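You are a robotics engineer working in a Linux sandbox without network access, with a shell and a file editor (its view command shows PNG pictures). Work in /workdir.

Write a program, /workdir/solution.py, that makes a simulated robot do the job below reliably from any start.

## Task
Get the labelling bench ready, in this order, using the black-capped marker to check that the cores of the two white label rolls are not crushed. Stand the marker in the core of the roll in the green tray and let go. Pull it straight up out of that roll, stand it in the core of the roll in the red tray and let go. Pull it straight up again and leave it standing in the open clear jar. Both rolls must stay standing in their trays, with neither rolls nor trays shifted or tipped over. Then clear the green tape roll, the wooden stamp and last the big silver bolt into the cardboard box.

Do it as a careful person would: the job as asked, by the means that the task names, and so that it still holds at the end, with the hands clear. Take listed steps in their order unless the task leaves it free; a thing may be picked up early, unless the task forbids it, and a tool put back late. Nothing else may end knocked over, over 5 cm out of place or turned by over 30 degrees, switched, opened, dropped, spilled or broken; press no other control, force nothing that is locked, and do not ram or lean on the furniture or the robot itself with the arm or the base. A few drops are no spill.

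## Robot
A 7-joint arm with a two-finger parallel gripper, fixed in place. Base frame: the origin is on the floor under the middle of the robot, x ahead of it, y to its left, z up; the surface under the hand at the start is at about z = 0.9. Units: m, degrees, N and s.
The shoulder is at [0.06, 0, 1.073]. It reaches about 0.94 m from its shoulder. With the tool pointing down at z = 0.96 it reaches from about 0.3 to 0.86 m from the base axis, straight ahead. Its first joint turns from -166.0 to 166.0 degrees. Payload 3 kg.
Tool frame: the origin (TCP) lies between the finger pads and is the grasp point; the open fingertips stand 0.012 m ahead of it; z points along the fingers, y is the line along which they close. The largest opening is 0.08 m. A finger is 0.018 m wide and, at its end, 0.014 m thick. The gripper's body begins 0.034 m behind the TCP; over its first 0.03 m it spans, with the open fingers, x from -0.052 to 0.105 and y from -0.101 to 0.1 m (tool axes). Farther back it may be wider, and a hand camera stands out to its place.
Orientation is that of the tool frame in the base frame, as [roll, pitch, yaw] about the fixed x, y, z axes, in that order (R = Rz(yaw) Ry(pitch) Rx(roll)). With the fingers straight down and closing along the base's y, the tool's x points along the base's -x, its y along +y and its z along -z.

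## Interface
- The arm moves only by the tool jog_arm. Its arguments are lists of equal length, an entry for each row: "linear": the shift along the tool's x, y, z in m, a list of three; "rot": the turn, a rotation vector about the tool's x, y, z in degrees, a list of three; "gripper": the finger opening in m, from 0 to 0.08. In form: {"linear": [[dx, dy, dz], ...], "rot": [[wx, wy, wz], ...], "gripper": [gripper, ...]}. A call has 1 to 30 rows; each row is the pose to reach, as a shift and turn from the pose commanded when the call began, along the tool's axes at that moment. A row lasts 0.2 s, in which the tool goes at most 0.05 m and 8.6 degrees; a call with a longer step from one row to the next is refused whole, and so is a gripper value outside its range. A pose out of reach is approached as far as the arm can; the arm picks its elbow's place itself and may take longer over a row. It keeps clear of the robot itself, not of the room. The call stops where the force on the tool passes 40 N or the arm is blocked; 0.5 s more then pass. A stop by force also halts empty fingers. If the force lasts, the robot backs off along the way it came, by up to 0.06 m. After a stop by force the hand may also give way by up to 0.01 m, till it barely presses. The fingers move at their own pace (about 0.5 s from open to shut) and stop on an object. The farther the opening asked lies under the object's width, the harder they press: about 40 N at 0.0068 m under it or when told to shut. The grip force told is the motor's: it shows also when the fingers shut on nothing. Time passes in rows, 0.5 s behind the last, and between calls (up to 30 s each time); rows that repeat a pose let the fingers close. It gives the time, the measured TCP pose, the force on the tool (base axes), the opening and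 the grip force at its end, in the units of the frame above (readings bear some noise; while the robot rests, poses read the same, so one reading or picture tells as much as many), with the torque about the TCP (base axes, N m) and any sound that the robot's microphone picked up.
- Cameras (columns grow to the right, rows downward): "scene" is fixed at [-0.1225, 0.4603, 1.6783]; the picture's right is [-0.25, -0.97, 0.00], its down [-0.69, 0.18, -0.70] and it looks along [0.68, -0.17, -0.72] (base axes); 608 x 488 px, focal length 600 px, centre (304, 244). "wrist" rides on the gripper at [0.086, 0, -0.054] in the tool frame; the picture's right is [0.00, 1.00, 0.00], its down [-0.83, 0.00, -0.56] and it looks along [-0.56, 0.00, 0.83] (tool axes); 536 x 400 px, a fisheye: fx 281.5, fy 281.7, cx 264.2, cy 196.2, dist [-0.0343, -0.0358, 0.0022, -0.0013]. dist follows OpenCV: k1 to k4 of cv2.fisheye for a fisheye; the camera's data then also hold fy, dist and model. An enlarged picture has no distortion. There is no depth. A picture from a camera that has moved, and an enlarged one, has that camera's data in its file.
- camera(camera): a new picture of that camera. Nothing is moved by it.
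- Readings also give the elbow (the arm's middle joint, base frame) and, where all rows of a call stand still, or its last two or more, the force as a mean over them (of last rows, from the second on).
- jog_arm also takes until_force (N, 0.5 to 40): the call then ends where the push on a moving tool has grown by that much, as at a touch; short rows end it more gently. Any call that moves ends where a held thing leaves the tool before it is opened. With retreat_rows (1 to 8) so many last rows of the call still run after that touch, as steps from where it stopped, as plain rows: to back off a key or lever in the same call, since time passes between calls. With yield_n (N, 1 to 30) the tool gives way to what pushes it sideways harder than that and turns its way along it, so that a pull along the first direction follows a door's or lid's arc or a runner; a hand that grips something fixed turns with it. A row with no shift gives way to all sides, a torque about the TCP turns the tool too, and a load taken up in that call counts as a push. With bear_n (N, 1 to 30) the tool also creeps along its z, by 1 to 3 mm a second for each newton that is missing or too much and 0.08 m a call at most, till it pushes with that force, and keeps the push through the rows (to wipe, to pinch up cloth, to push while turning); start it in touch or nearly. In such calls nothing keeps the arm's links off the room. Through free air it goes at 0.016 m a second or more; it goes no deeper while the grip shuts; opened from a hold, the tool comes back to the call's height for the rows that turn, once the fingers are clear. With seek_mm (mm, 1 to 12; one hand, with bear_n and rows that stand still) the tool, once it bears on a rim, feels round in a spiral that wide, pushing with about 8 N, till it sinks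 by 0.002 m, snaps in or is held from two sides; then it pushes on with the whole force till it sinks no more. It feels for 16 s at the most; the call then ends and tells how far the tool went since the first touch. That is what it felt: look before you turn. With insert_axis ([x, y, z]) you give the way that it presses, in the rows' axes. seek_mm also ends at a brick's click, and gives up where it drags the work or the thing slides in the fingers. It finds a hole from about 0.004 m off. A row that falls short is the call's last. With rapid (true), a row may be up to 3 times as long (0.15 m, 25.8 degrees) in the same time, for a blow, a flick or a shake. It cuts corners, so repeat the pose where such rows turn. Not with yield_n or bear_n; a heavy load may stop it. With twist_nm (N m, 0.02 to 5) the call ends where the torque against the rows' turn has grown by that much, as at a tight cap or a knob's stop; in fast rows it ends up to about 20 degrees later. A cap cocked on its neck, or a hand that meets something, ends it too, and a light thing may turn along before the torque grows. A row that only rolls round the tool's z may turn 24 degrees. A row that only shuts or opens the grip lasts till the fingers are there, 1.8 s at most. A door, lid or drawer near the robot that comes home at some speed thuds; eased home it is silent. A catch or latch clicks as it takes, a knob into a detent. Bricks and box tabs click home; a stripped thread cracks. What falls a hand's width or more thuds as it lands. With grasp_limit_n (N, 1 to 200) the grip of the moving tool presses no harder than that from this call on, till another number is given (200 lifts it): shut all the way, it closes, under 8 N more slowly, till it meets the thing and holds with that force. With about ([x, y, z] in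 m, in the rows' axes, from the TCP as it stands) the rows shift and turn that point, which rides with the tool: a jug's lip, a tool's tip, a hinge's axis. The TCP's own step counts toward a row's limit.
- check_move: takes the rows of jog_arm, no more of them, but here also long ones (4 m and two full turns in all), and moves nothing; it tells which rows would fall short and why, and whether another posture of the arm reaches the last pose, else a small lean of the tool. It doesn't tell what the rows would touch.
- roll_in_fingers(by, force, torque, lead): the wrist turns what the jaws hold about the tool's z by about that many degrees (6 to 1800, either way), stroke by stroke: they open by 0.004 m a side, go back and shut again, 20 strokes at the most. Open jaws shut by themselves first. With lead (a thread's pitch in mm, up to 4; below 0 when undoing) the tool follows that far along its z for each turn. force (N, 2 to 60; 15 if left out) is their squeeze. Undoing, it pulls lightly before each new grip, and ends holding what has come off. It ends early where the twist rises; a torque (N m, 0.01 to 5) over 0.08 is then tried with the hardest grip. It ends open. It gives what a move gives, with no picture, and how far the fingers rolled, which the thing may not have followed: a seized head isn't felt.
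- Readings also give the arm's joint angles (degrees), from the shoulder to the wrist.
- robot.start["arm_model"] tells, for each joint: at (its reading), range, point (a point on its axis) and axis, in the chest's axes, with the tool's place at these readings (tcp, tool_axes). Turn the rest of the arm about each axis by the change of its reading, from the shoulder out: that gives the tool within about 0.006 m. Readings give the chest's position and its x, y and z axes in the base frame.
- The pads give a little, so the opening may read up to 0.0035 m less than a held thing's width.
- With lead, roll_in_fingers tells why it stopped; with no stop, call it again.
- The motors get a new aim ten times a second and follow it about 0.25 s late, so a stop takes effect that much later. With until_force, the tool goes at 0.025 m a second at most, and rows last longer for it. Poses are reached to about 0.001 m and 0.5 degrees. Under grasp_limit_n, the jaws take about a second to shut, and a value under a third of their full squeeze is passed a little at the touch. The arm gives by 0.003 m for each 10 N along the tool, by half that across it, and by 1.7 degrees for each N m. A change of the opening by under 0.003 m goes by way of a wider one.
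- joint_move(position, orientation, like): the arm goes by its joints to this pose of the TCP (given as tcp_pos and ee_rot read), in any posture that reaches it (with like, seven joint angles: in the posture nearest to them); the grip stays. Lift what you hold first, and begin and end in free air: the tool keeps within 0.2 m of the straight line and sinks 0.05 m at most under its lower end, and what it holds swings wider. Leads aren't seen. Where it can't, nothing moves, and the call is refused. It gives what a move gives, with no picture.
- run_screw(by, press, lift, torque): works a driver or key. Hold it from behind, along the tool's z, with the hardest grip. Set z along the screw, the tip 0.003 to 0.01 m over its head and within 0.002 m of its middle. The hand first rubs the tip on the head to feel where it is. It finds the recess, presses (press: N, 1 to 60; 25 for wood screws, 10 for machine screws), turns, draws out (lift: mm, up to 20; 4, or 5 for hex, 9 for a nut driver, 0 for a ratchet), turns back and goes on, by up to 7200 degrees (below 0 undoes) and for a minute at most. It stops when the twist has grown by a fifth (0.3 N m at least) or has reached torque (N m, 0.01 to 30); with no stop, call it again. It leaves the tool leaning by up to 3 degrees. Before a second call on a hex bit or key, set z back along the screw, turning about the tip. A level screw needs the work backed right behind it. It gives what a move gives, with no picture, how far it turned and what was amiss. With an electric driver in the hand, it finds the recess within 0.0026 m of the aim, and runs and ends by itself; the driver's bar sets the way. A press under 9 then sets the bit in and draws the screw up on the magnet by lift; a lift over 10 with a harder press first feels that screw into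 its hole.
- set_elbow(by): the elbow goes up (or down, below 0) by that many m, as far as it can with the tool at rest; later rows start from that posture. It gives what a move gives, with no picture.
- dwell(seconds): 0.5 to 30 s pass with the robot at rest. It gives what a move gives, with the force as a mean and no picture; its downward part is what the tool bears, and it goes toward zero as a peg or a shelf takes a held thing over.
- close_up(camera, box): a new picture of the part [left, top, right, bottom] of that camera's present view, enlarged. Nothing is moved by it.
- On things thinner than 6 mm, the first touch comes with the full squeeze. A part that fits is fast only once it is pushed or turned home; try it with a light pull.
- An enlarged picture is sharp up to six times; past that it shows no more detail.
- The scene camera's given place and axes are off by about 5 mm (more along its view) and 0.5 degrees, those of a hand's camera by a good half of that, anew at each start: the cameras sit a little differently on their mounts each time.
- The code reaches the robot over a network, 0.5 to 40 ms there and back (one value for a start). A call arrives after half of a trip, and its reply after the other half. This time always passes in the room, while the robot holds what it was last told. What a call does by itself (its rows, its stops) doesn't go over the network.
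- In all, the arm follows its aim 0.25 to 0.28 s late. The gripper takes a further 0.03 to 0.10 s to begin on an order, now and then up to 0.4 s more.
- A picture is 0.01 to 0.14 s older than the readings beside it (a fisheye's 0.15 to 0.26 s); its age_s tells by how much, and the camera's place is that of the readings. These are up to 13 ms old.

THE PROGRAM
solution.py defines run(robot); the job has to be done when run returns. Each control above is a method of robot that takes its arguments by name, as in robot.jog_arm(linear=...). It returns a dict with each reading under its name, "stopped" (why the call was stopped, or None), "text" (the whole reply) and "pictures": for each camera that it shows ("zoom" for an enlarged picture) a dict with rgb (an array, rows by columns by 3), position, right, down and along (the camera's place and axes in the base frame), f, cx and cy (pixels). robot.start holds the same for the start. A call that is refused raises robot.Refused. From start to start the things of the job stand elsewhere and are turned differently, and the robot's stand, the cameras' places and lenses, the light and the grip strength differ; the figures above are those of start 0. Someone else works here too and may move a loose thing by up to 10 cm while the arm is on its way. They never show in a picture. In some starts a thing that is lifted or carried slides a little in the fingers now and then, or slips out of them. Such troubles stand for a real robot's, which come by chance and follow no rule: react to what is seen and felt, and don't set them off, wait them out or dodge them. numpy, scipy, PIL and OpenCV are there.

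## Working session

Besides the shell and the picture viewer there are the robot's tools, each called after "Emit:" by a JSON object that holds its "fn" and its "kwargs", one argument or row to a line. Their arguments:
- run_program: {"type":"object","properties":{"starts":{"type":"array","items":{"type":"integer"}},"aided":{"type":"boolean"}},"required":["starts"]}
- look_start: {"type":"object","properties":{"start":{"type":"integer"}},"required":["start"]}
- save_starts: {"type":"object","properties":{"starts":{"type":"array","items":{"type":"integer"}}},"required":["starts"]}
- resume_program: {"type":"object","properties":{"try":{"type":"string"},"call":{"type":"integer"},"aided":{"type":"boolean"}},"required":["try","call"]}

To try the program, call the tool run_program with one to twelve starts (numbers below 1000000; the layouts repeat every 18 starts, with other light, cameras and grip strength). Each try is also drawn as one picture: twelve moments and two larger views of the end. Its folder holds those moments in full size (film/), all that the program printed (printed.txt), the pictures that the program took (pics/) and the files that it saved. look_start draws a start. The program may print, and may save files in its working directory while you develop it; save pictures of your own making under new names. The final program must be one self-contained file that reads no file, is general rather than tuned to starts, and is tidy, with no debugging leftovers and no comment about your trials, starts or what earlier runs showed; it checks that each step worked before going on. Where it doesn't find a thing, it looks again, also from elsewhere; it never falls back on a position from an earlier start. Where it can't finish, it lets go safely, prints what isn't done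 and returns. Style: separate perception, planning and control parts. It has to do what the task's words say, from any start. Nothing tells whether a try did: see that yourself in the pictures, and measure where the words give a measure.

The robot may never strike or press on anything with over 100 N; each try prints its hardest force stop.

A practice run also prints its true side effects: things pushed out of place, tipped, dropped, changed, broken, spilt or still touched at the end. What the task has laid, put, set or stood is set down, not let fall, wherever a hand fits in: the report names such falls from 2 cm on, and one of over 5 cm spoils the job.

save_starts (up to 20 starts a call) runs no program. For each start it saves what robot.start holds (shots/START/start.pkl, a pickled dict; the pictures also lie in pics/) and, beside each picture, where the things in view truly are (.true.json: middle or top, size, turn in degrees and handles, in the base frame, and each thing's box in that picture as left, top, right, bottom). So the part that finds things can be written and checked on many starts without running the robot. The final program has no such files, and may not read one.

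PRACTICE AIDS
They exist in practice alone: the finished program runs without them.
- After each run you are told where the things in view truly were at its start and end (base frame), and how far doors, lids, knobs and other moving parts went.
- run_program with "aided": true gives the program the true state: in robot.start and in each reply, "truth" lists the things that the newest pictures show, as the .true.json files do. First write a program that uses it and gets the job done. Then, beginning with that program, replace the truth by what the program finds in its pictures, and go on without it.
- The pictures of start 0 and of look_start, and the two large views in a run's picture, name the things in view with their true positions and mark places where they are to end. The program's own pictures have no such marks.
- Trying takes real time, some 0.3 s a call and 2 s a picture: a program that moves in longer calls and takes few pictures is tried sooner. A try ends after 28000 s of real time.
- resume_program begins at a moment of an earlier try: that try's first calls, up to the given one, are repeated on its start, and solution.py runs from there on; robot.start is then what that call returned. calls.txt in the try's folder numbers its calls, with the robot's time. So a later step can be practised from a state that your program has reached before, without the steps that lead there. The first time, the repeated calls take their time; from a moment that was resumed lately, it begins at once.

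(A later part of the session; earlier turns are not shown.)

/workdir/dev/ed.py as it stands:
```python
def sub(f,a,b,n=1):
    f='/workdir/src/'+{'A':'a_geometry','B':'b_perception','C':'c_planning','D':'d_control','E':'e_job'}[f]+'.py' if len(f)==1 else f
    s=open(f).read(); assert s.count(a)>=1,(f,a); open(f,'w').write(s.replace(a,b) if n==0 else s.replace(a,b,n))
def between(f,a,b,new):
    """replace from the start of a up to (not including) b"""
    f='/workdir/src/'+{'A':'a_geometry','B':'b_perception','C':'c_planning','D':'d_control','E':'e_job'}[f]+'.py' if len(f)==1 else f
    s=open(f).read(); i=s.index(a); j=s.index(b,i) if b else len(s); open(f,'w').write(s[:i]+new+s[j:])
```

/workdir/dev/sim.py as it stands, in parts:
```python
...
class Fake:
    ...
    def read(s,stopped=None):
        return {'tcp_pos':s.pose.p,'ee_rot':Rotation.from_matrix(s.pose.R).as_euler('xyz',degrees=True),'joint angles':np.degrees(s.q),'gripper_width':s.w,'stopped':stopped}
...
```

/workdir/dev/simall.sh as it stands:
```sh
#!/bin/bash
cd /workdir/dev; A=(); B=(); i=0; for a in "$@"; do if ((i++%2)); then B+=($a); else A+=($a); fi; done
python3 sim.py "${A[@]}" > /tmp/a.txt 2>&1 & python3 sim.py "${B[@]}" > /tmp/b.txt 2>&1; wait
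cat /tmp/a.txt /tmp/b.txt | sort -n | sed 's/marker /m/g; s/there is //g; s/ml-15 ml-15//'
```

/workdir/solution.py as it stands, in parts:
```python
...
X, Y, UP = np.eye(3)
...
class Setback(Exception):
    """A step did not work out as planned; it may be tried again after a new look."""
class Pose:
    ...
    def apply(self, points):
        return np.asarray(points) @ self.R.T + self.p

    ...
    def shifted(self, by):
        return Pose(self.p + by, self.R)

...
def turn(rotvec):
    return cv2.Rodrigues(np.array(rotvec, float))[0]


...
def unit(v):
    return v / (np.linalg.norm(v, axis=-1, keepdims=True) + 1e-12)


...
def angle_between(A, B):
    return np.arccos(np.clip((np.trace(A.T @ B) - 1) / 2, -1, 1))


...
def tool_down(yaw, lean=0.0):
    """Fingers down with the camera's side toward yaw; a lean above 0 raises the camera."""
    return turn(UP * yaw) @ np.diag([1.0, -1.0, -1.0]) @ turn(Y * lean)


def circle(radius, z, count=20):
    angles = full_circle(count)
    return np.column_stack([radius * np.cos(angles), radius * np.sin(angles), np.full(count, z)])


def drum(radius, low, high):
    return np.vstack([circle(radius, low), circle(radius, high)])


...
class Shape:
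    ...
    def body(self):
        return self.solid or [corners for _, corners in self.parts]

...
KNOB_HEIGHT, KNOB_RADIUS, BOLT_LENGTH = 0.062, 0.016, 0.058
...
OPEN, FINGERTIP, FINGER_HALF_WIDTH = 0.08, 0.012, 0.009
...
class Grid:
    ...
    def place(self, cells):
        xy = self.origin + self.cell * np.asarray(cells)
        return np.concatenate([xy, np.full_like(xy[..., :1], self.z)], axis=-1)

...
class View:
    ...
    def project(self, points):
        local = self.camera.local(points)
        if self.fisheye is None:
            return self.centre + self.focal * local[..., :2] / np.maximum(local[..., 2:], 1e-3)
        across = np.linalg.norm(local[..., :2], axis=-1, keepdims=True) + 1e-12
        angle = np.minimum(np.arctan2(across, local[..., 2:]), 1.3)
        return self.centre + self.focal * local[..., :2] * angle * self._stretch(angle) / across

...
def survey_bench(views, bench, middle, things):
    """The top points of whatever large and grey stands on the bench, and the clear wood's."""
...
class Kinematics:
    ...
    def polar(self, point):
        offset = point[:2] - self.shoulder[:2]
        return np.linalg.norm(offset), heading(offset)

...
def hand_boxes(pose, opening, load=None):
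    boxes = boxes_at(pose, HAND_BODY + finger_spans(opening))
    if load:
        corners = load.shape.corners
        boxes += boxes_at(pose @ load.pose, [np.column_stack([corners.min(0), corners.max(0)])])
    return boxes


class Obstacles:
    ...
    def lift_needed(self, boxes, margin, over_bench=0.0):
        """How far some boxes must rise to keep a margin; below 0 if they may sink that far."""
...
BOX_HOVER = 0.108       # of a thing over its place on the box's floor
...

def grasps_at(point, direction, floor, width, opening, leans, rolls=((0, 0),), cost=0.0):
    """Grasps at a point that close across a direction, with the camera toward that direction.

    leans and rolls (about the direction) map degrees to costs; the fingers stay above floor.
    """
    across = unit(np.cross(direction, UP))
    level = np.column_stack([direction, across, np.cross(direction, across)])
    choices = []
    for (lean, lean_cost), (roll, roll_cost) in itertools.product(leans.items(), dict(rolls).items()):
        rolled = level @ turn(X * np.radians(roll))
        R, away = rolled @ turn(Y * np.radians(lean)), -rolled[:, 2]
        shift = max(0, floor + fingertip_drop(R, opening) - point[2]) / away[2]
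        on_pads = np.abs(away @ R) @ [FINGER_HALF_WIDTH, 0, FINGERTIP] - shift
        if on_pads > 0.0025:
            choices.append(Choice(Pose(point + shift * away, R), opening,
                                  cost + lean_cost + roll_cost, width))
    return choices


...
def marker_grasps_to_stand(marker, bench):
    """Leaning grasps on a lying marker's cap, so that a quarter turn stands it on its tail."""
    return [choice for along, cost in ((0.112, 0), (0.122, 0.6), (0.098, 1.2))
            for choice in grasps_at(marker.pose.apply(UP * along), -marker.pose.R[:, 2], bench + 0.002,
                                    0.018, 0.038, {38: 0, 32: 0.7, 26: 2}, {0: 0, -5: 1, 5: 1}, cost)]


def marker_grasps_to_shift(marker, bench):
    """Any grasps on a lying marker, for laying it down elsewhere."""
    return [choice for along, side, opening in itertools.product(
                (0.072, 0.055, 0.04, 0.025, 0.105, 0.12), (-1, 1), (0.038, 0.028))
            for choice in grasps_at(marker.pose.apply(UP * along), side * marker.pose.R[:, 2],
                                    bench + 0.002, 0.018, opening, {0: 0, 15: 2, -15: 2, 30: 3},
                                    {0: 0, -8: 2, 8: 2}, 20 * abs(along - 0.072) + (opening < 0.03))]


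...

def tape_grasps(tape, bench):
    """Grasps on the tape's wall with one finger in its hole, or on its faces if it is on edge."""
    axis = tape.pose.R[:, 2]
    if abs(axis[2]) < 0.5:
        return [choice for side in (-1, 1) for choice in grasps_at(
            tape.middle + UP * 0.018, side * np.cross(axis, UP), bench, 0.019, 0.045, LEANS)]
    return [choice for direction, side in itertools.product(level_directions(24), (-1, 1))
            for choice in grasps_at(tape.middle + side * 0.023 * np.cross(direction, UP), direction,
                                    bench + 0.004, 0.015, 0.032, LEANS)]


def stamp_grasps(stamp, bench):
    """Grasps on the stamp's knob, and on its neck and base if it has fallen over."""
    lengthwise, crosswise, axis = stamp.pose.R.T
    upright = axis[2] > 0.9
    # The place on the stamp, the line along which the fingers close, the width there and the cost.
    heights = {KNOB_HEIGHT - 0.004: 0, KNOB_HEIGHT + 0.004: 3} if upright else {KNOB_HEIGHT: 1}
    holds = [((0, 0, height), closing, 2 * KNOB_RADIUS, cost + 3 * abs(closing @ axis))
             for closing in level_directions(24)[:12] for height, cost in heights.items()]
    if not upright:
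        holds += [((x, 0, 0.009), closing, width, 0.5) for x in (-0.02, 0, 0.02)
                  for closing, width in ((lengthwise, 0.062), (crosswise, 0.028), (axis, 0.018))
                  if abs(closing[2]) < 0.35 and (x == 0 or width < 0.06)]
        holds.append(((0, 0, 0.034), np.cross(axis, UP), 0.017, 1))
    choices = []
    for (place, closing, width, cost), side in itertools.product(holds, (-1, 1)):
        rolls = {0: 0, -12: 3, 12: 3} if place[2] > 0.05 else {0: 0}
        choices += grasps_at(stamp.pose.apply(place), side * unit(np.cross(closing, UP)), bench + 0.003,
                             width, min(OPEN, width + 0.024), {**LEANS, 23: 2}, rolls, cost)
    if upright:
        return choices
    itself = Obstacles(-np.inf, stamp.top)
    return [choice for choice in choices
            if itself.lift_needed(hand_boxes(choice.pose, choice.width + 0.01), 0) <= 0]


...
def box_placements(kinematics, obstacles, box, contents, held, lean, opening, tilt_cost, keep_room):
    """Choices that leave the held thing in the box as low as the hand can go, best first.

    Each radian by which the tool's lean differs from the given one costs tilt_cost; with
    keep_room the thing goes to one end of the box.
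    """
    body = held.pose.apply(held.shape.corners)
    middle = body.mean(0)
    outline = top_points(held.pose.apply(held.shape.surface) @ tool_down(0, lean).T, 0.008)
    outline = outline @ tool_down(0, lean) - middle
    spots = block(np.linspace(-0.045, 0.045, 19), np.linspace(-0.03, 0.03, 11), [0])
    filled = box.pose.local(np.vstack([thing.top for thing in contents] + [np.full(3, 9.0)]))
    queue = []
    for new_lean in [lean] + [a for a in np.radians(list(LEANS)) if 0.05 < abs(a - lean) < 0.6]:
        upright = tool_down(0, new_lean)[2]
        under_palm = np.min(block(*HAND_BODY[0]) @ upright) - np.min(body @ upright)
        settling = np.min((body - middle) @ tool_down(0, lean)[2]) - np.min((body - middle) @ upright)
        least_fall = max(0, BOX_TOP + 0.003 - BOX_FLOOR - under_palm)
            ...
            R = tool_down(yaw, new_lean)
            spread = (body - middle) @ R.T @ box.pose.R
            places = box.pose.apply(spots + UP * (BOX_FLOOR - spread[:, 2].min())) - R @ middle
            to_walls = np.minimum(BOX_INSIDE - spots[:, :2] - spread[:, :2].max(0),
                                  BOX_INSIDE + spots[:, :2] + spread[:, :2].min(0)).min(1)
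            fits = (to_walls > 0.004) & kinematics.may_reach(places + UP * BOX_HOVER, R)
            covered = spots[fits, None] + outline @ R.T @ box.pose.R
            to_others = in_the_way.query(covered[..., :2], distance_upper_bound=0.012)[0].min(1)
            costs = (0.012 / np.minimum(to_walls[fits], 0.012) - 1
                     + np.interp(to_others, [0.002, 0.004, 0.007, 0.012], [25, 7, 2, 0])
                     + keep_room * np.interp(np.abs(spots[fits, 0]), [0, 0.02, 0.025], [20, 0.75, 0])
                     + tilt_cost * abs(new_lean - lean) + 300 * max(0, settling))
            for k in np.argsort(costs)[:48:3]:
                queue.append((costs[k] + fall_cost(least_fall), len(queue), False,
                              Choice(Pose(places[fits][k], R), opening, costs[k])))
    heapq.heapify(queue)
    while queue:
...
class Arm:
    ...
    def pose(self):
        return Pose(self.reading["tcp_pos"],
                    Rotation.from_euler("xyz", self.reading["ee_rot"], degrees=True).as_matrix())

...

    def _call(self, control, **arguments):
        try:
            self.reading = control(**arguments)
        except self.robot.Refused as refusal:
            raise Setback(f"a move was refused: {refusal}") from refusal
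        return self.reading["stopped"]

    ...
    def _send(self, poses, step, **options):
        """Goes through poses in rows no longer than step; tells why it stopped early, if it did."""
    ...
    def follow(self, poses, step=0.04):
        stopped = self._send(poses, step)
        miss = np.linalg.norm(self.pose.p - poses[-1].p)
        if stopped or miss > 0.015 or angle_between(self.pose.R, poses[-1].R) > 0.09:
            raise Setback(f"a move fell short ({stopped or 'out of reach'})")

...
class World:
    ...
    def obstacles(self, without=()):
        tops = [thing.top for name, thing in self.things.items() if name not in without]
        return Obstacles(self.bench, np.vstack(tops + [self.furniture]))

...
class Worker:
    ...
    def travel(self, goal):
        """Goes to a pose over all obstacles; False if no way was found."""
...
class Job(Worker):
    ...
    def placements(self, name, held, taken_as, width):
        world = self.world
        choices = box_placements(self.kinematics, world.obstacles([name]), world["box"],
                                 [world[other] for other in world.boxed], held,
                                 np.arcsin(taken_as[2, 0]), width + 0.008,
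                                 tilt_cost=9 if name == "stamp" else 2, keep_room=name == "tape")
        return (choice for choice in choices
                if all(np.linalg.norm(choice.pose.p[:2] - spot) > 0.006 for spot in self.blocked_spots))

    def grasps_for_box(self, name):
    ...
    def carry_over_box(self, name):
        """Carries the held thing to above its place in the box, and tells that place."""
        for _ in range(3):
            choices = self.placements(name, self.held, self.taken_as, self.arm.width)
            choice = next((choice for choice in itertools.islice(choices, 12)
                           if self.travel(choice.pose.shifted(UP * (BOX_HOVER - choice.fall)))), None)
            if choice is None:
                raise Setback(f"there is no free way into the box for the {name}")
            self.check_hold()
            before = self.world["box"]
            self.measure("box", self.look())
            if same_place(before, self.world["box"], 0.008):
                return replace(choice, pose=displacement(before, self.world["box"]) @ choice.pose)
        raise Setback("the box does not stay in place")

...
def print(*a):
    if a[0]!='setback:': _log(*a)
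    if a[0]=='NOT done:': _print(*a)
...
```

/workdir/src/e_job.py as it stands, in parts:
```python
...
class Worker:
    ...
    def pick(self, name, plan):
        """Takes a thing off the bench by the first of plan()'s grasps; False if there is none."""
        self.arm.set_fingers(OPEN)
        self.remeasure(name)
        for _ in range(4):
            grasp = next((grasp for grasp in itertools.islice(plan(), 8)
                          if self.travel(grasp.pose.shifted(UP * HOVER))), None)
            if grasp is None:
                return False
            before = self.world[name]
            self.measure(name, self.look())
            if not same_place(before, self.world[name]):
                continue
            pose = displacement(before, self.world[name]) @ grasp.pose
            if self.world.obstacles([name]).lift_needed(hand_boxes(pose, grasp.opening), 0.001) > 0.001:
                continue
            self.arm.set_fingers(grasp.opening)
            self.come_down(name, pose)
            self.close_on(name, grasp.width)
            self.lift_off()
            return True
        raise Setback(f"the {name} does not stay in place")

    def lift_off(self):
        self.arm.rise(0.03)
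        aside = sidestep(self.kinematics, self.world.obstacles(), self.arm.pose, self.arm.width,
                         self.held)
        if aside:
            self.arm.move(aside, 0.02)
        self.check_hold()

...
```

```bash
cd /workdir/dev; python - <<'EOF'
from ed import *
sub('E','''            if grasp is None:
                return False
''','''            if grasp is None:
                self.lost.add(name)         # something else may have been mistaken for it
                return False
''')
sub('E','''            self.lift_off()
            return True
        raise''','''            self.lift_off()
            return True
        self.lost.add(name)
        raise''')
EOF
cd ..; awk 'length>100{print FILENAME":"FNR": "$0}' src/*.py; cat build.sh; python -m pyflakes --version; python -m pycodestyle --version
```

```text
src/a_geometry.py:247:                ("warm", np.vstack([circle(0.0065, 0.018), circle(0.0065, 0.028), circle(0.011, 0.05)])),
src/b_perception.py:88:             clear &= np.hypot(columns - self.centre[0], rows - self.centre[1]) < 0.92 * self.focal[0]
src/b_perception.py:353:     light = np.log(cv2.remap(view.rgb, np.float32(view.project(points)), None, cv2.INTER_LINEAR) + 6.0)
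src/b_perception.py:419:     angles = np.concatenate([np.repeat([-horizon, horizon], 14), arc, arc, arc + np.pi * end_in_sight])
src/c_planning.py:49:         return np.append(self.shoulder[:2] + radius * np.array([np.cos(azimuth), np.sin(azimuth)]), z)
src/c_planning.py:141:     (radius, azimuth), (end_radius, end_azimuth) = kinematics.polar(start.p), kinematics.polar(goal.p)
src/c_planning.py:288:     for (lean, lean_cost), (roll, roll_cost) in itertools.product(leans.items(), dict(rolls).items()):
src/c_planning.py:306:             for choice in grasps_at(marker.pose.apply(UP * along), -marker.pose.R[:, 2], bench + 0.002,
src/c_planning.py:307:                                     0.018, 0.038, {38: 0, 32: 0.7, 26: 2}, {0: 0, -5: 1, 5: 1}, cost)]
src/c_planning.py:316:                                     {0: 0, -8: 2, 8: 2}, 20 * abs(along - 0.072) + (opening < 0.03))]
src/c_planning.py:332:     """Grasps across the bolt's shank, askew ones that turn it as they close, and ones on its ends."""
src/c_planning.py:334:     holds = [(along * axis, skew, 0.011, opening, 200 * abs(along) + abs(skew) / 8 + (opening < 0.03))
src/c_planning.py:338:     return [choice for (offset, skew, width, opening, cost), side in itertools.product(holds, (-1, 1))
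src/c_planning.py:370:         choices += grasps_at(stamp.pose.apply(place), side * unit(np.cross(closing, UP)), bench + 0.003,
src/c_planning.py:420:         settling = np.min((body - middle) @ tool_down(0, lean)[2]) - np.min((body - middle) @ upright)
src/c_planning.py:434:                      + keep_room * np.interp(np.abs(spots[fits, 0]), [0, 0.02, 0.025], [20, 0.75, 0])
src/d_control.py:87:             if np.linalg.norm(self.pose.p - pose.p) < 7e-4 and angle_between(self.pose.R, pose.R) < 0.005:
src/e_job.py:179:         world.furniture, world.bare = survey_bench(views, world.bench, self.middle, world.things.values())
src/e_job.py:268:             if self.world.obstacles([name]).lift_needed(hand_boxes(pose, grasp.opening), 0.001) > 0.001:
src/e_job.py:553:                 if all(np.linalg.norm(choice.pose.p[:2] - spot) > 0.006 for spot in self.blocked_spots))
src/e_job.py:597:                            if self.travel(choice.pose.shifted(UP * (BOX_HOVER - choice.fall)))), None)
#!/bin/bash
cd /workdir
if [ "$1" = final ]; then cat src/*.py > solution.py; else cat src/*.py dev/hooks.py > solution.py; fi
python3 -c "import ast;ast.parse(open('solution.py').read())"
python3.13: No module named pyflakes
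python3.13: No module named pycodestyle
```

```bash
cd /workdir/dev; cp -r ../src /tmp/src_before_tidy; python - <<'EOF'
from ed import *
sub('A','''               ("warm", np.vstack([circle(0.0065, 0.018), circle(0.0065, 0.028), circle(0.011, 0.05)])),
''','''               ("warm", np.vstack([drum(0.0065, 0.018, 0.028), circle(0.011, 0.05)])),
''')
sub('B','''            clear &= np.hypot(columns - self.centre[0], rows - self.centre[1]) < 0.92 * self.focal[0]
''','''            off_centre = np.hypot(columns - self.centre[0], rows - self.centre[1])
            clear &= off_centre < 0.92 * self.focal[0]
''')
sub('B','''    light = np.log(cv2.remap(view.rgb, np.float32(view.project(points)), None, cv2.INTER_LINEAR) + 6.0)
''','''    pixels = np.float32(view.project(points))
    light = np.log(cv2.remap(view.rgb, pixels, None, cv2.INTER_LINEAR) + 6.0)
''')
sub('B','''    angles = np.concatenate([np.repeat([-horizon, horizon], 14), arc, arc, arc + np.pi * end_in_sight])
''','''    angles = np.concatenate([np.repeat([-horizon, horizon], 14), arc, arc,
                             arc + np.pi * end_in_sight])
''')
sub('C','''        return np.append(self.shoulder[:2] + radius * np.array([np.cos(azimuth), np.sin(azimuth)]), z)
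''','''        x, y, _ = self.shoulder
        return np.array([x + radius * np.cos(azimuth), y + radius * np.sin(azimuth), z])
''')
sub('C','''    (radius, azimuth), (end_radius, end_azimuth) = kinematics.polar(start.p), kinematics.polar(goal.p)
''','''    radius, azimuth = kinematics.polar(start.p)
    end_radius, end_azimuth = kinematics.polar(goal.p)
''')
sub('C','''def grasps_at(point, direction, floor, width, opening, leans, rolls=((0, 0),), cost=0.0):''','''def grasps_at(point, direction, floor, width, opening, leans, rolls=None, cost=0.0):''')
sub('C','''    choices = []
    for (lean, lean_cost), (roll, roll_cost) in itertools.product(leans.items(), dict(rolls).items()):
''','''    choices, rolls = [], rolls or {0: 0}
    for (lean, lean_cost), (roll, roll_cost) in itertools.product(leans.items(), rolls.items()):
''')
sub('C','''    return [choice for along, cost in ((0.112, 0), (0.122, 0.6), (0.098, 1.2))
            for choice in grasps_at(marker.pose.apply(UP * along), -marker.pose.R[:, 2], bench + 0.002,
                                    0.018, 0.038, {38: 0, 32: 0.7, 26: 2}, {0: 0, -5: 1, 5: 1}, cost)]
''','''    leans, rolls = {38: 0, 32: 0.7, 26: 2}, {0: 0, -5: 1, 5: 1}
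    return [choice for along, cost in ((0.112, 0), (0.122, 0.6), (0.098, 1.2))
            for choice in grasps_at(marker.pose.apply(UP * along), -marker.pose.R[:, 2],
                                    bench + 0.002, 0.018, 0.038, leans, rolls, cost)]
''')
sub('C','''    return [choice for along, side, opening in itertools.product(
                (0.072, 0.055, 0.04, 0.025, 0.105, 0.12), (-1, 1), (0.038, 0.028))
            for choice in grasps_at(marker.pose.apply(UP * along), side * marker.pose.R[:, 2],
                                    bench + 0.002, 0.018, opening, {0: 0, 15: 2, -15: 2, 30: 3},
                                    {0: 0, -8: 2, 8: 2}, 20 * abs(along - 0.072) + (opening < 0.03))]
''','''    leans, rolls = {0: 0, 15: 2, -15: 2, 30: 3}, {0: 0, -8: 2, 8: 2}
    holds = itertools.product((0.072, 0.055, 0.04, 0.025, 0.105, 0.12), (-1, 1), (0.038, 0.028))
    return [choice for along, side, opening in holds
            for choice in grasps_at(marker.pose.apply(UP * along), side * marker.pose.R[:, 2],
                                    bench + 0.002, 0.018, opening, leans, rolls,
                                    20 * abs(along - 0.072) + (opening < 0.03))]
''')
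between('C','    """Grasps across the bolt\'s shank','def tape_grasps','''    """Grasps across the bolt's shank, askew ones that turn it as they close, and on its ends."""
    axis, floor = bolt.pose.R[:, 2], bench + 0.001
    # The place along it, the skew in degrees, the width there, the opening and the cost.
    holds = [(along, skew, 0.011, opening, 200 * abs(along) + abs(skew) / 8 + (opening < 0.03))
             for along, opening in itertools.product((0, -0.01, 0.01), (0.032, 0.024))
             for skew in ((0, -13, 13, -26, 26) if opening > 0.03 and not along else (0,))]
    holds.append((0, 90, BOLT_LENGTH, 0.076, 6))
    choices = []
    for (along, skew, width, opening, cost), side in itertools.product(holds, (-1, 1)):
        choices += grasps_at(bolt.middle + along * axis, side * turn(UP * np.radians(skew)) @ axis,
                             floor, width, opening, LEANS, cost=cost)
    return choices


''')
sub('C','''        rolls = {0: 0, -12: 3, 12: 3} if place[2] > 0.05 else {0: 0}
        choices += grasps_at(stamp.pose.apply(place), side * unit(np.cross(closing, UP)), bench + 0.003,
                             width, min(OPEN, width + 0.024), {**LEANS, 23: 2}, rolls, cost)
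''','''        rolls = {0: 0, -12: 3, 12: 3} if place[2] > 0.05 else None
        choices += grasps_at(stamp.pose.apply(place), side * unit(np.cross(closing, UP)),
                             bench + 0.003, width, min(OPEN, width + 0.024), {**LEANS, 23: 2},
                             rolls, cost)
''')
sub('C','''        settling = np.min((body - middle) @ tool_down(0, lean)[2]) - np.min((body - middle) @ upright)
''','''        settling = underside - np.min((body - middle) @ upright)
''')
sub('C','''    middle = body.mean(0)
''','''    middle = body.mean(0)
    underside = np.min((body - middle) @ tool_down(0, lean)[2])
''')
sub('C','''            costs = (0.012 /''','''            from_middle = np.abs(spots[fits, 0])
            costs = (0.012 /''')
sub('C','np.interp(np.abs(spots[fits, 0]), [0,','np.interp(from_middle, [0,')
sub('D','''            if np.linalg.norm(self.pose.p - pose.p) < 7e-4 and angle_between(self.pose.R, pose.R) < 0.005:
''','''            if self.is_at(pose, 0.0007, 0.005):
''')
sub('D','''        stopped = self._send(poses, step)
        miss = np.linalg.norm(self.pose.p - poses[-1].p)
        if stopped or miss > 0.015 or angle_between(self.pose.R, poses[-1].R) > 0.09:
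''','''        stopped = self._send(poses, step)
        if stopped or not self.is_at(poses[-1], 0.015, 0.09):
''')
sub('D','''    def _call(self''','''    def is_at(self, pose, distance, angle):
        return (np.linalg.norm(self.pose.p - pose.p) < distance
                and angle_between(self.pose.R, pose.R) < angle)

    def _call(self''')
sub('E','''        world.furniture, world.bare = survey_bench(views, world.bench, self.middle, world.things.values())
''','''        world.furniture, world.bare = survey_bench(views, world.bench, self.middle,
                                                   world.things.values())
''')
sub('E','''            if self.world.obstacles([name]).lift_needed(hand_boxes(pose, grasp.opening), 0.001) > 0.001:
''','''            hand = hand_boxes(pose, grasp.opening)
            if self.world.obstacles([name]).lift_needed(hand, 0.001) > 0.001:
''')
sub('E','''        return (choice for choice in choices
                if all(np.linalg.norm(choice.pose.p[:2] - spot) > 0.006 for spot in self.blocked_spots))
''','''        return (choice for choice in choices if all(
            np.linalg.norm(choice.pose.p[:2] - spot) > 0.006 for spot in self.blocked_spots))
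''')
sub('E','''            choice = next((choice for choice in itertools.islice(choices, 12)
                           if self.travel(choice.pose.shifted(UP * (BOX_HOVER - choice.fall)))), None)
            if choice is None:
                raise Setback(f"there is no free way into the box for the {name}")
''','''            for choice in itertools.islice(choices, 12):
                if self.travel(choice.pose.shifted(UP * (BOX_HOVER - choice.fall))):
                    break
            else:
                raise Setback(f"there is no free way into the box for the {name}")
''')
EOF
cd ..; awk 'length>100{print FILENAME":"FNR": "$0}' src/*.py; ./build.sh final; python - <<'EOF'
import ast,re,collections
s=open('/workdir/solution.py').read(); t=ast.parse(s)
names=collections.Counter(re.findall(r'[A-Za-z_]\w*',s))
defs=set()
for n in ast.walk(t):
    if isinstance(n,(ast.FunctionDef,ast.ClassDef)): defs.add(n.name)
    if isinstance(n,ast.Name) and isinstance(n.ctx,ast.Store): defs.add(n.id)
    if isinstance(n,ast.arg): defs.add(n.arg)
    if isinstance(n,ast.alias): defs.add((n.asname or n.name))
print([d for d in defs if names[d]<2])
for f in ast.walk(t):
    if isinstance(f,ast.FunctionDef):
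        st={n.id for n in ast.walk(f) if isinstance(n,ast.Name) and isinstance(n.ctx,ast.Store)}|{a.arg for a in f.args.args}
        ld={n.id for n in ast.walk(f) if isinstance(n,ast.Name) and isinstance(n.ctx,ast.Load)}
        u=st-ld-{'_','self'}
        if u: print(f.name,u)
EOF
cd dev; timeout 560 ./simall.sh 0 1 2 3 4 5 6 7 8 9 10 11 12 13 14 15 16 17 2>&1 | cut -c1-200 | tail -30
```

```text
['__matmul__', '__getitem__']
0 0 OK   52s r0.59 ml26 z0.19/0.11/107 ml-15 z0.21/0.16/67 ml-15 z0.23/0.17/72 tape l-0 -> l0 f38 c0.9 z0.13/0.08/84 stamp l-0 -> l0 f1 c0.6 z0.17/0.12/76 bolt l0 -> l0 f43 c0.0 z0.12/0.08/44
1 0 OK   50s r0.54 ml32 z0.19/0.13/68 ml-15 z0.21/0.16/68 ml-15 z0.23/0.17/83 tape l0 -> l0 f38 c0.9 z0.13/0.10/78 stamp l0 -> l0 f0 c0.6 z0.17/0.11/65 bolt l0 -> l0 f43 c0.0 z0.12/0.08/56
2 0 OK   75s r0.84 ml0 z0.06/0.04/37 ml38 z0.20/0.13/98 ml-15 z0.21/0.16/67 ml-15 z0.23/0.16/71 tape l-10 -> l-19 f41 c2.7 z0.14/0.08/99 stamp l-19 -> l-25 f10 c5.4 z0.17/0.11/79 bolt l-10 -> l-19 f46
3 0 OK   65s r0.82 ml32 z0.19/0.13/63 ml-15 z0.21/0.16/67 ml-15 z0.23/0.17/76 tape l-10 -> l-10 f41 c1.3 z0.13/0.07/97 stamp l-24 -> l-24 f32 c4.9 z0.18/0.12/76 bolt l0 -> l-10 f43 c1.8 z0.13/0.08/60
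4 0 OK   39s r0.54 ml26 z0.19/0.13/64 ml-15 z0.21/0.16/69 ml-15 z0.23/0.16/70 tape l-0 -> l-0 f38 c0.9 z0.13/0.09/97 stamp l-19 -> l-19 f32 c2.5 z0.17/0.12/58 bolt l-0 -> l0 f43 c0.0 z0.12/0.08/71
5 0 OK   53s r0.58 ml38 z0.20/0.14/63 ml-15 z0.21/0.16/66 ml-15 z0.23/0.17/79 tape l0 -> l0 f38 c0.9 z0.13/0.08/42 stamp l-10 -> l-10 f0 c0.4 z0.17/0.11/56 bolt l0 -> l0 f43 c0.0 z0.12/0.08/71
6 0 OK   59s r0.81 ml38 z0.20/0.14/58 ml-15 z0.21/0.16/67 ml-15 z0.23/0.17/73 tape l10 -> l10 f41 c1.0 z0.13/0.09/59 stamp l-10 -> l-10 f1 c0.2 z0.17/0.10/80 bolt l19 -> l10 f41 c1.5 z0.13/0.08/66
7 0 OK   51s r0.80 ml38 z0.20/0.13/104 ml-15 z0.21/0.16/67 ml-15 z0.23/0.17/80 tape l-25 -> l-10 f32 c3.9 z0.14/0.09/59 stamp l19 -> l19 f6 c0.4 z0.17/0.11/109 bolt l-0 -> l-0 f43 c0.0 z0.12/0.07/57
8 0 OK   56s r0.63 ml0 z0.05/0.04/57 ml38 z0.20/0.14/63 ml-15 z0.21/0.16/68 ml-15 z0.23/0.17/75 tape l-10 -> l0 f32 c2.9 z0.13/0.10/59 stamp l0 -> l0 f0 c0.6 z0.17/0.12/71 bolt l-10 -> l0 f37 c1.8 z0.
9 0 OK   53s r0.81 ml38 z0.20/0.12/106 ml-15 z0.21/0.16/66 ml-15 z0.23/0.17/75 tape l-10 -> l-10 f41 c1.4 z0.13/0.08/52 stamp l-10 -> l-25 f6 c3.8 z0.17/0.11/89 bolt l0 -> l-10 f43 c2.1 z0.13/0.07/52
10 0 OK   56s r0.68 ml0 z0.07/0.05/60 ml32 z0.20/0.14/72 ml-15 z0.21/0.16/66 ml-15 z0.23/0.17/79 tape l0 -> l0 f38 c0.9 z0.13/0.09/55 stamp l-10 -> l-10 f9 c3.0 z0.17/0.12/49 bolt l33 -> l0 f44 c2.1 z
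11 0 OK   38s r0.76 ml38 z0.20/0.13/75 ml-15 z0.21/0.16/66 ml-15 z0.23/0.17/75 tape l-0 -> l0 f38 c0.9 z0.13/0.08/75 stamp l-19 -> l-19 f4 c0.4 z0.17/0.11/79 bolt l0 -> l0 f43 c0.0 z0.12/0.07/98
12 0 OK   41s r0.67 ml38 z0.20/0.13/77 ml-15 z0.21/0.16/67 ml-15 z0.23/0.17/74 tape l0 -> l0 f38 c0.9 z0.13/0.07/65 stamp l-10 -> l-10 f0 c0.6 z0.17/0.13/90 bolt l-0 -> l0 f43 c0.0 z0.12/0.07/94
13 0 OK   48s r0.75 ml38 z0.20/0.14/63 ml-15 z0.21/0.16/66 ml-15 z0.23/0.16/71 tape l0 -> l0 f38 c0.9 z0.13/0.07/65 stamp l22 -> l27 f18 c3.6 z0.19/0.15/94 bolt l-0 -> l0 f43 c0.0 z0.12/0.07/74
14 0 OK   54s r0.82 ml38 z0.20/0.13/78 ml-15 z0.21/0.16/67 ml-15 z0.23/0.17/72 tape l-10 -> l-10 f41 c0.9 z0.13/0.08/68 stamp l19 -> l19 f24 c0.6 z0.17/0.11/71 bolt l-10 -> l-10 f46 c0.0 z0.12/0.07/63
15 0 OK   58s r0.55 ml38 z0.19/0.13/75 ml-15 z0.21/0.16/67 ml-15 z0.23/0.17/79 tape l0 -> l0 f38 c0.9 z0.13/0.09/69 stamp l0 -> l0 f0 c0.4 z0.17/0.11/57 bolt l-10 -> l0 f37 c1.8 z0.13/0.08/80
16 0 OK   61s r0.54 ml0 z0.12/0.07/78 ml38 z0.20/0.13/77 ml-15 z0.21/0.16/67 ml-15 z0.23/0.17/80 tape l0 -> l0 f38 c0.9 z0.13/0.09/69 stamp l0 -> l0 f0 c0.4 z0.17/0.11/62 bolt l10 -> l0 f37 c1.8 z0.13
17 0 OK   53s r0.73 ml-0 z0.05/0.04/39 ml38 z0.20/0.14/63 ml-15 z0.21/0.16/66 ml-15 z0.23/0.17/78 tape l0 -> l0 f38 c0.9 z0.13/0.09/43 stamp l-0 -> l0 f0 c0.9 z0.17/0.10/77 bolt l0 -> l0 f43 c0.0 z0.1
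```

Emit:
{"fn": "run_program", "kwargs": {
  "starts": [100,101,102,103,104,105,106,107,108,109,110,111],
  "aided": false
}}

```text
start 100: the program ran to its end; ended at 607 s after 345 calls; force stops 0; side effects: none; picture: runs/022_start100/film.png
truly, at the start (base frame, m): marker pen middle [0.366, 0.378, 0.909], turned 177.0 degrees; pass tray middle [0.551, 0.439, 0.914], turned -135.0 degrees; table stand middle [-0.604, -1.644, 0.37], turned -135.0 degrees; reject tray middle [0.452, 0.537, 0.914], turned -135.0 degrees; sample jar middle [0.254, 0.45, 0.941], turned -49.0 degrees; insulating tape middle [0.615, 0.562, 0.909], turned 112.0 degrees; cardboard box middle [0.693, 0.26, 0.944], turned -143.0 degrees; rubber stamp middle [0.745, 0.42, 0.939], turned 3.0 degrees; bolt middle [0.605, 0.328, 0.909], turned -153.0 degrees; label roll middle [0.551, 0.439, 0.933], turned -135.0 degrees; label roll middle [0.452, 0.537, 0.933], turned -135.0 degrees
truly, at the end (base frame, m): marker pen middle [0.255, 0.451, 0.971], turned 59.0 degrees; pass tray middle [0.551, 0.439, 0.914], turned -135.0 degrees; table stand middle [-0.604, -1.644, 0.37], turned -135.0 degrees; reject tray middle [0.452, 0.537, 0.914], turned -135.0 degrees; sample jar middle [0.254, 0.45, 0.941], turned -49.0 degrees; insulating tape middle [0.712, 0.276, 0.913], turned 67.0 degrees; cardboard box middle [0.693, 0.26, 0.944], turned -143.0 degrees; rubber stamp middle [0.669, 0.242, 0.943], turned -44.0 degrees; bolt middle [0.716, 0.274, 0.932], turned 2.0 degrees; label roll middle [0.551, 0.439, 0.933], turned -135.0 degrees; label roll middle [0.452, 0.537, 0.933], turned -135.0 degrees; cable tie middle [0.771, 0.06, 0.902], turned -39.0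 degrees; cable tie middle [0.756, 0.045, 0.902], turned -42.0 degrees; cable tie middle [0.741, 0.03, 0.902], turned -45.0 degrees; top left fixings cabinet drawer middle [0.877, 0.551, 1.132], slid to 0.0 (shut 0.0, open 0.125); middle left fixings cabinet drawer middle [0.877, 0.551, 1.035], slid to 0.0 (shut 0.0, open 0.125)
truly, parts that move: print button slides from 0 (shut) to 2 (open) mm: -0 at the start, -0 to -0 on the way, -0 at the end; top left fixings cabinet drawer slides from 0 (shut) to 125 (open) mm: 0 at the start, 0 to 0 on the way, 0 at the end; top middle fixings cabinet drawer slides from 0 (shut) to 125 (open) mm: 0 at the start, 0 to 0 on the way, 0 at the end; printer lid turns from 0 (shut) to 105 (open) degrees: -0 at the start, -0 to -0 on the way, -0 at the end; middle left fixings cabinet drawer slides from 0 (shut) to 125 (open) mm: 0 at the start, 0 to 0 on the way, 0 at the end; bottom left fixings cabinet drawer slides from 0 (shut) to 125 (open) mm: 0 at the start, 0 to 0 on the way, 0 at the end; middle middle fixings cabinet drawer slides from 0 (shut) to 125 (open) mm: 0 at the start, 0 to 0 on the way, 0 at the end; bottom middle fixings cabinet drawer slides from 0 (shut) to 125 (open) mm: 0 at the start, 0 to 0 on the way, 0 at the end
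done: find the things on the bench
done: stand the marker in the green roll
done: stand the marker in the red roll
done: stand the marker in the jar
done: put the tape in the box
done: put the stamp in the box
setback: the bolt is no longer under the fingers
done: put the bolt in the box

start 101: the program ran to its end; ended at 514 s after 291 calls; force stops 0; side effects: none; picture: runs/022_start101/film.png
truly, at the start (base frame, m): marker pen middle [0.448, 0.145, 0.909], turned -47.0 degrees; pass tray middle [0.552, 0.368, 0.914], turned -135.0 degrees; table stand middle [-0.605, -1.715, 0.37], turned -135.0 degrees; reject tray middle [0.453, 0.467, 0.914], turned -135.0 degrees; sample jar middle [0.325, 0.329, 0.941], turned 105.0 degrees; insulating tape middle [0.732, 0.361, 0.909], turned 149.0 degrees; cardboard box middle [0.814, 0.088, 0.944], turned 59.0 degrees; rubber stamp middle [0.832, 0.298, 0.939], turned 115.0 degrees; bolt middle [0.712, 0.255, 0.909], turned 109.0 degrees; label roll middle [0.552, 0.368, 0.933], turned -135.0 degrees; label roll middle [0.453, 0.467, 0.933], turned -135.0 degrees
truly, at the end (base frame, m): marker pen middle [0.325, 0.327, 0.971], turned 42.0 degrees; pass tray middle [0.552, 0.368, 0.914], turned -135.0 degrees; table stand middle [-0.605, -1.715, 0.37], turned -135.0 degrees; reject tray middle [0.453, 0.467, 0.914], turned -135.0 degrees; sample jar middle [0.325, 0.329, 0.941], turned 105.0 degrees; insulating tape middle [0.822, 0.108, 0.913], turned -105.0 degrees; cardboard box middle [0.814, 0.088, 0.944], turned 59.0 degrees; rubber stamp middle [0.796, 0.063, 0.943], turned 144.0 degrees; bolt middle [0.822, 0.107, 0.932], turned 177.0 degrees; label roll middle [0.552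, 0.368, 0.933], turned -135.0 degrees; label roll middle [0.453, 0.467, 0.933], turned -135.0 degrees; cable tie middle [0.771, -0.011, 0.902], turned -39.0 degrees; cable tie middle [0.756, -0.026, 0.902], turned -42.0 degrees; cable tie middle [0.741, -0.041, 0.902], turned -45.0 degrees; top middle fixings cabinet drawer middle [0.969, 0.389, 1.132], slid to 0.0 (shut 0.0, open 0.125); middle middle fixings cabinet drawer middle [0.969, 0.389, 1.035], slid to 0.0 (shut 0.0, open 0.125)
truly, parts that move: print button slides from 0 (shut) to 2 (open) mm: -0 at the start, -0 to -0 on the way, -0 at the end; printer lid turns from 0 (shut) to 105 (open) degrees: -0 at the start, -0 to -0 on the way, -0 at the end; top middle fixings cabinet drawer slides from 0 (shut) to 125 (open) mm: 0 at the start, 0 to 0 on the way, 0 at the end; top left fixings cabinet drawer slides from 0 (shut) to 125 (open) mm: 0 at the start, 0 to 0 on the way, 0 at the end; middle left fixings cabinet drawer slides from 0 (shut) to 125 (open) mm: 0 at the start, 0 to 0 on the way, 0 at the end; bottom left fixings cabinet drawer slides from 0 (shut) to 125 (open) mm: 0 at the start, 0 to 0 on the way, 0 at the end; right workbench drawer slides from 0 (shut) to 415 (open) mm: 0 at the start, 0 to 0 on the way, 0 at the end; middle middle fixings cabinet drawer slides from 0 (shut) to 125 (open) mm: 0 at the start, 0 to 0 on the way, 0 at the end
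done: find the things on the bench
done: stand the marker in the green roll
done: stand the marker in the red roll
done: stand the marker in the jar
done: put the tape in the box
done: put the stamp in the box
done: put the bolt in the box

start 102: the program ran to its end; ended at 545 s after 299 calls; force stops 0; side effects: none; picture: runs/022_start102/film.png
truly, at the start (base frame, m): marker pen middle [0.366, 0.274, 0.909], turned -42.0 degrees; pass tray middle [0.481, 0.368, 0.914], turned -135.0 degrees; table stand middle [-0.675, -1.715, 0.37], turned -135.0 degrees; reject tray middle [0.382, 0.467, 0.914], turned -135.0 degrees; sample jar middle [0.477, 0.532, 0.941], turned -127.0 degrees; insulating tape middle [0.529, 0.108, 0.909], turned -55.0 degrees; cardboard box middle [0.712, 0.151, 0.944], turned -159.0 degrees; rubber stamp middle [0.796, 0.266, 0.939], turned -16.0 degrees; bolt middle [0.464, 0.067, 0.909], turned 149.0 degrees; label roll middle [0.481, 0.368, 0.933], turned -135.0 degrees; label roll middle [0.382, 0.467, 0.933], turned -135.0 degrees; print button middle [0.299, 0.613, 0.976], slid to -0.0 (shut 0.0, open 0.002)
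truly, at the end (base frame, m): marker pen middle [0.475, 0.533, 0.971], turned -126.0 degrees; pass tray middle [0.481, 0.368, 0.914], turned -135.0 degrees; table stand middle [-0.675, -1.715, 0.37], turned -135.0 degrees; reject tray middle [0.382, 0.467, 0.914], turned -135.0 degrees; sample jar middle [0.477, 0.532, 0.941], turned -127.0 degrees; insulating tape middle [0.657, 0.215, 0.913], turned -135.0 degrees; cardboard box middle [0.636, 0.207, 0.944], turned -157.0 degrees; rubber stamp middle [0.606, 0.194, 0.943], turned -61.0 degrees; bolt middle [0.646, 0.224, 0.931], turned 177.0 degrees; label roll middle [0.481, 0.368, 0.933], turned -135.0 degrees; cable tie middle [0.7, -0.011, 0.902], turned -39.0 degrees; top left fixings cabinet drawer middle [0.807, 0.481, 1.132], slid to 0.0 (shut 0.0, open 0.125); cable tie middle [0.685, -0.026, 0.902], turned -42.0 degrees; middle left fixings cabinet drawer middle [0.807, 0.481, 1.035], slid to 0.0 (shut 0.0, open 0.125); wing nut middle [0.808, 0.482, 1.018], turned -45.0 degrees; cable tie middle [0.67, -0.041, 0.902], turned -45.0 degrees
truly, parts that move: print button slides from 0 (shut) to 2 (open) mm: -0 at the start, -0 to -0 on the way, -0 at the end; printer lid turns from 0 (shut) to 105 (open) degrees: -0 at the start, -0 to -0 on the way, -0 at the end; top left fixings cabinet drawer slides from 0 (shut) to 125 (open) mm: 0 at the start, 0 to 0 on the way, 0 at the end; top middle fixings cabinet drawer slides from 0 (shut) to 125 (open) mm: 0 at the start, 0 to 0 on the way, 0 at the end; top right fixings cabinet drawer slides from 0 (shut) to 125 (open) mm: 0 at the start, 0 to 0 on the way, 0 at the end; middle middle fixings cabinet drawer slides from 0 (shut) to 125 (open) mm: 0 at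 the start, 0 to 0 on the way, 0 at the end; middle left fixings cabinet drawer slides from 0 (shut) to 125 (open) mm: 0 at the start, 0 to 0 on the way, 0 at the end; bottom left fixings cabinet drawer slides from 0 (shut) to 125 (open) mm: 0 at the start, 0 to 0 on the way, 0 at the end
done: find the things on the bench
done: stand the marker in the green roll
done: stand the marker in the red roll
done: stand the marker in the jar
done: put the tape in the box
done: put the stamp in the box
done: put the bolt in the box

start 103: the program ran to its end; ended at 684 s after 384 calls; force stops 0; side effects: none; picture: runs/022_start103/film.png
truly, at the start (base frame, m): marker pen middle [0.402, 0.274, 0.909], turned 149.0 degrees; pass tray middle [0.587, 0.403, 0.914], turned -135.0 degrees; table stand middle [-0.569, -1.679, 0.37], turned -135.0 degrees; reject tray middle [0.488, 0.502, 0.914], turned -135.0 degrees; sample jar middle [0.402, 0.539, 0.941], turned -135.0 degrees; insulating tape middle [0.573, 0.112, 0.909], turned -56.0 degrees; cardboard box middle [0.78, 0.218, 0.944], turned 156.0 degrees; rubber stamp middle [0.901, 0.129, 0.939], turned 161.0 degrees; bolt middle [0.504, 0.336, 0.909], turned 42.0 degrees; label roll middle [0.587, 0.403, 0.933], turned -135.0 degrees; label roll middle [0.488, 0.502, 0.933], turned -135.0 degrees
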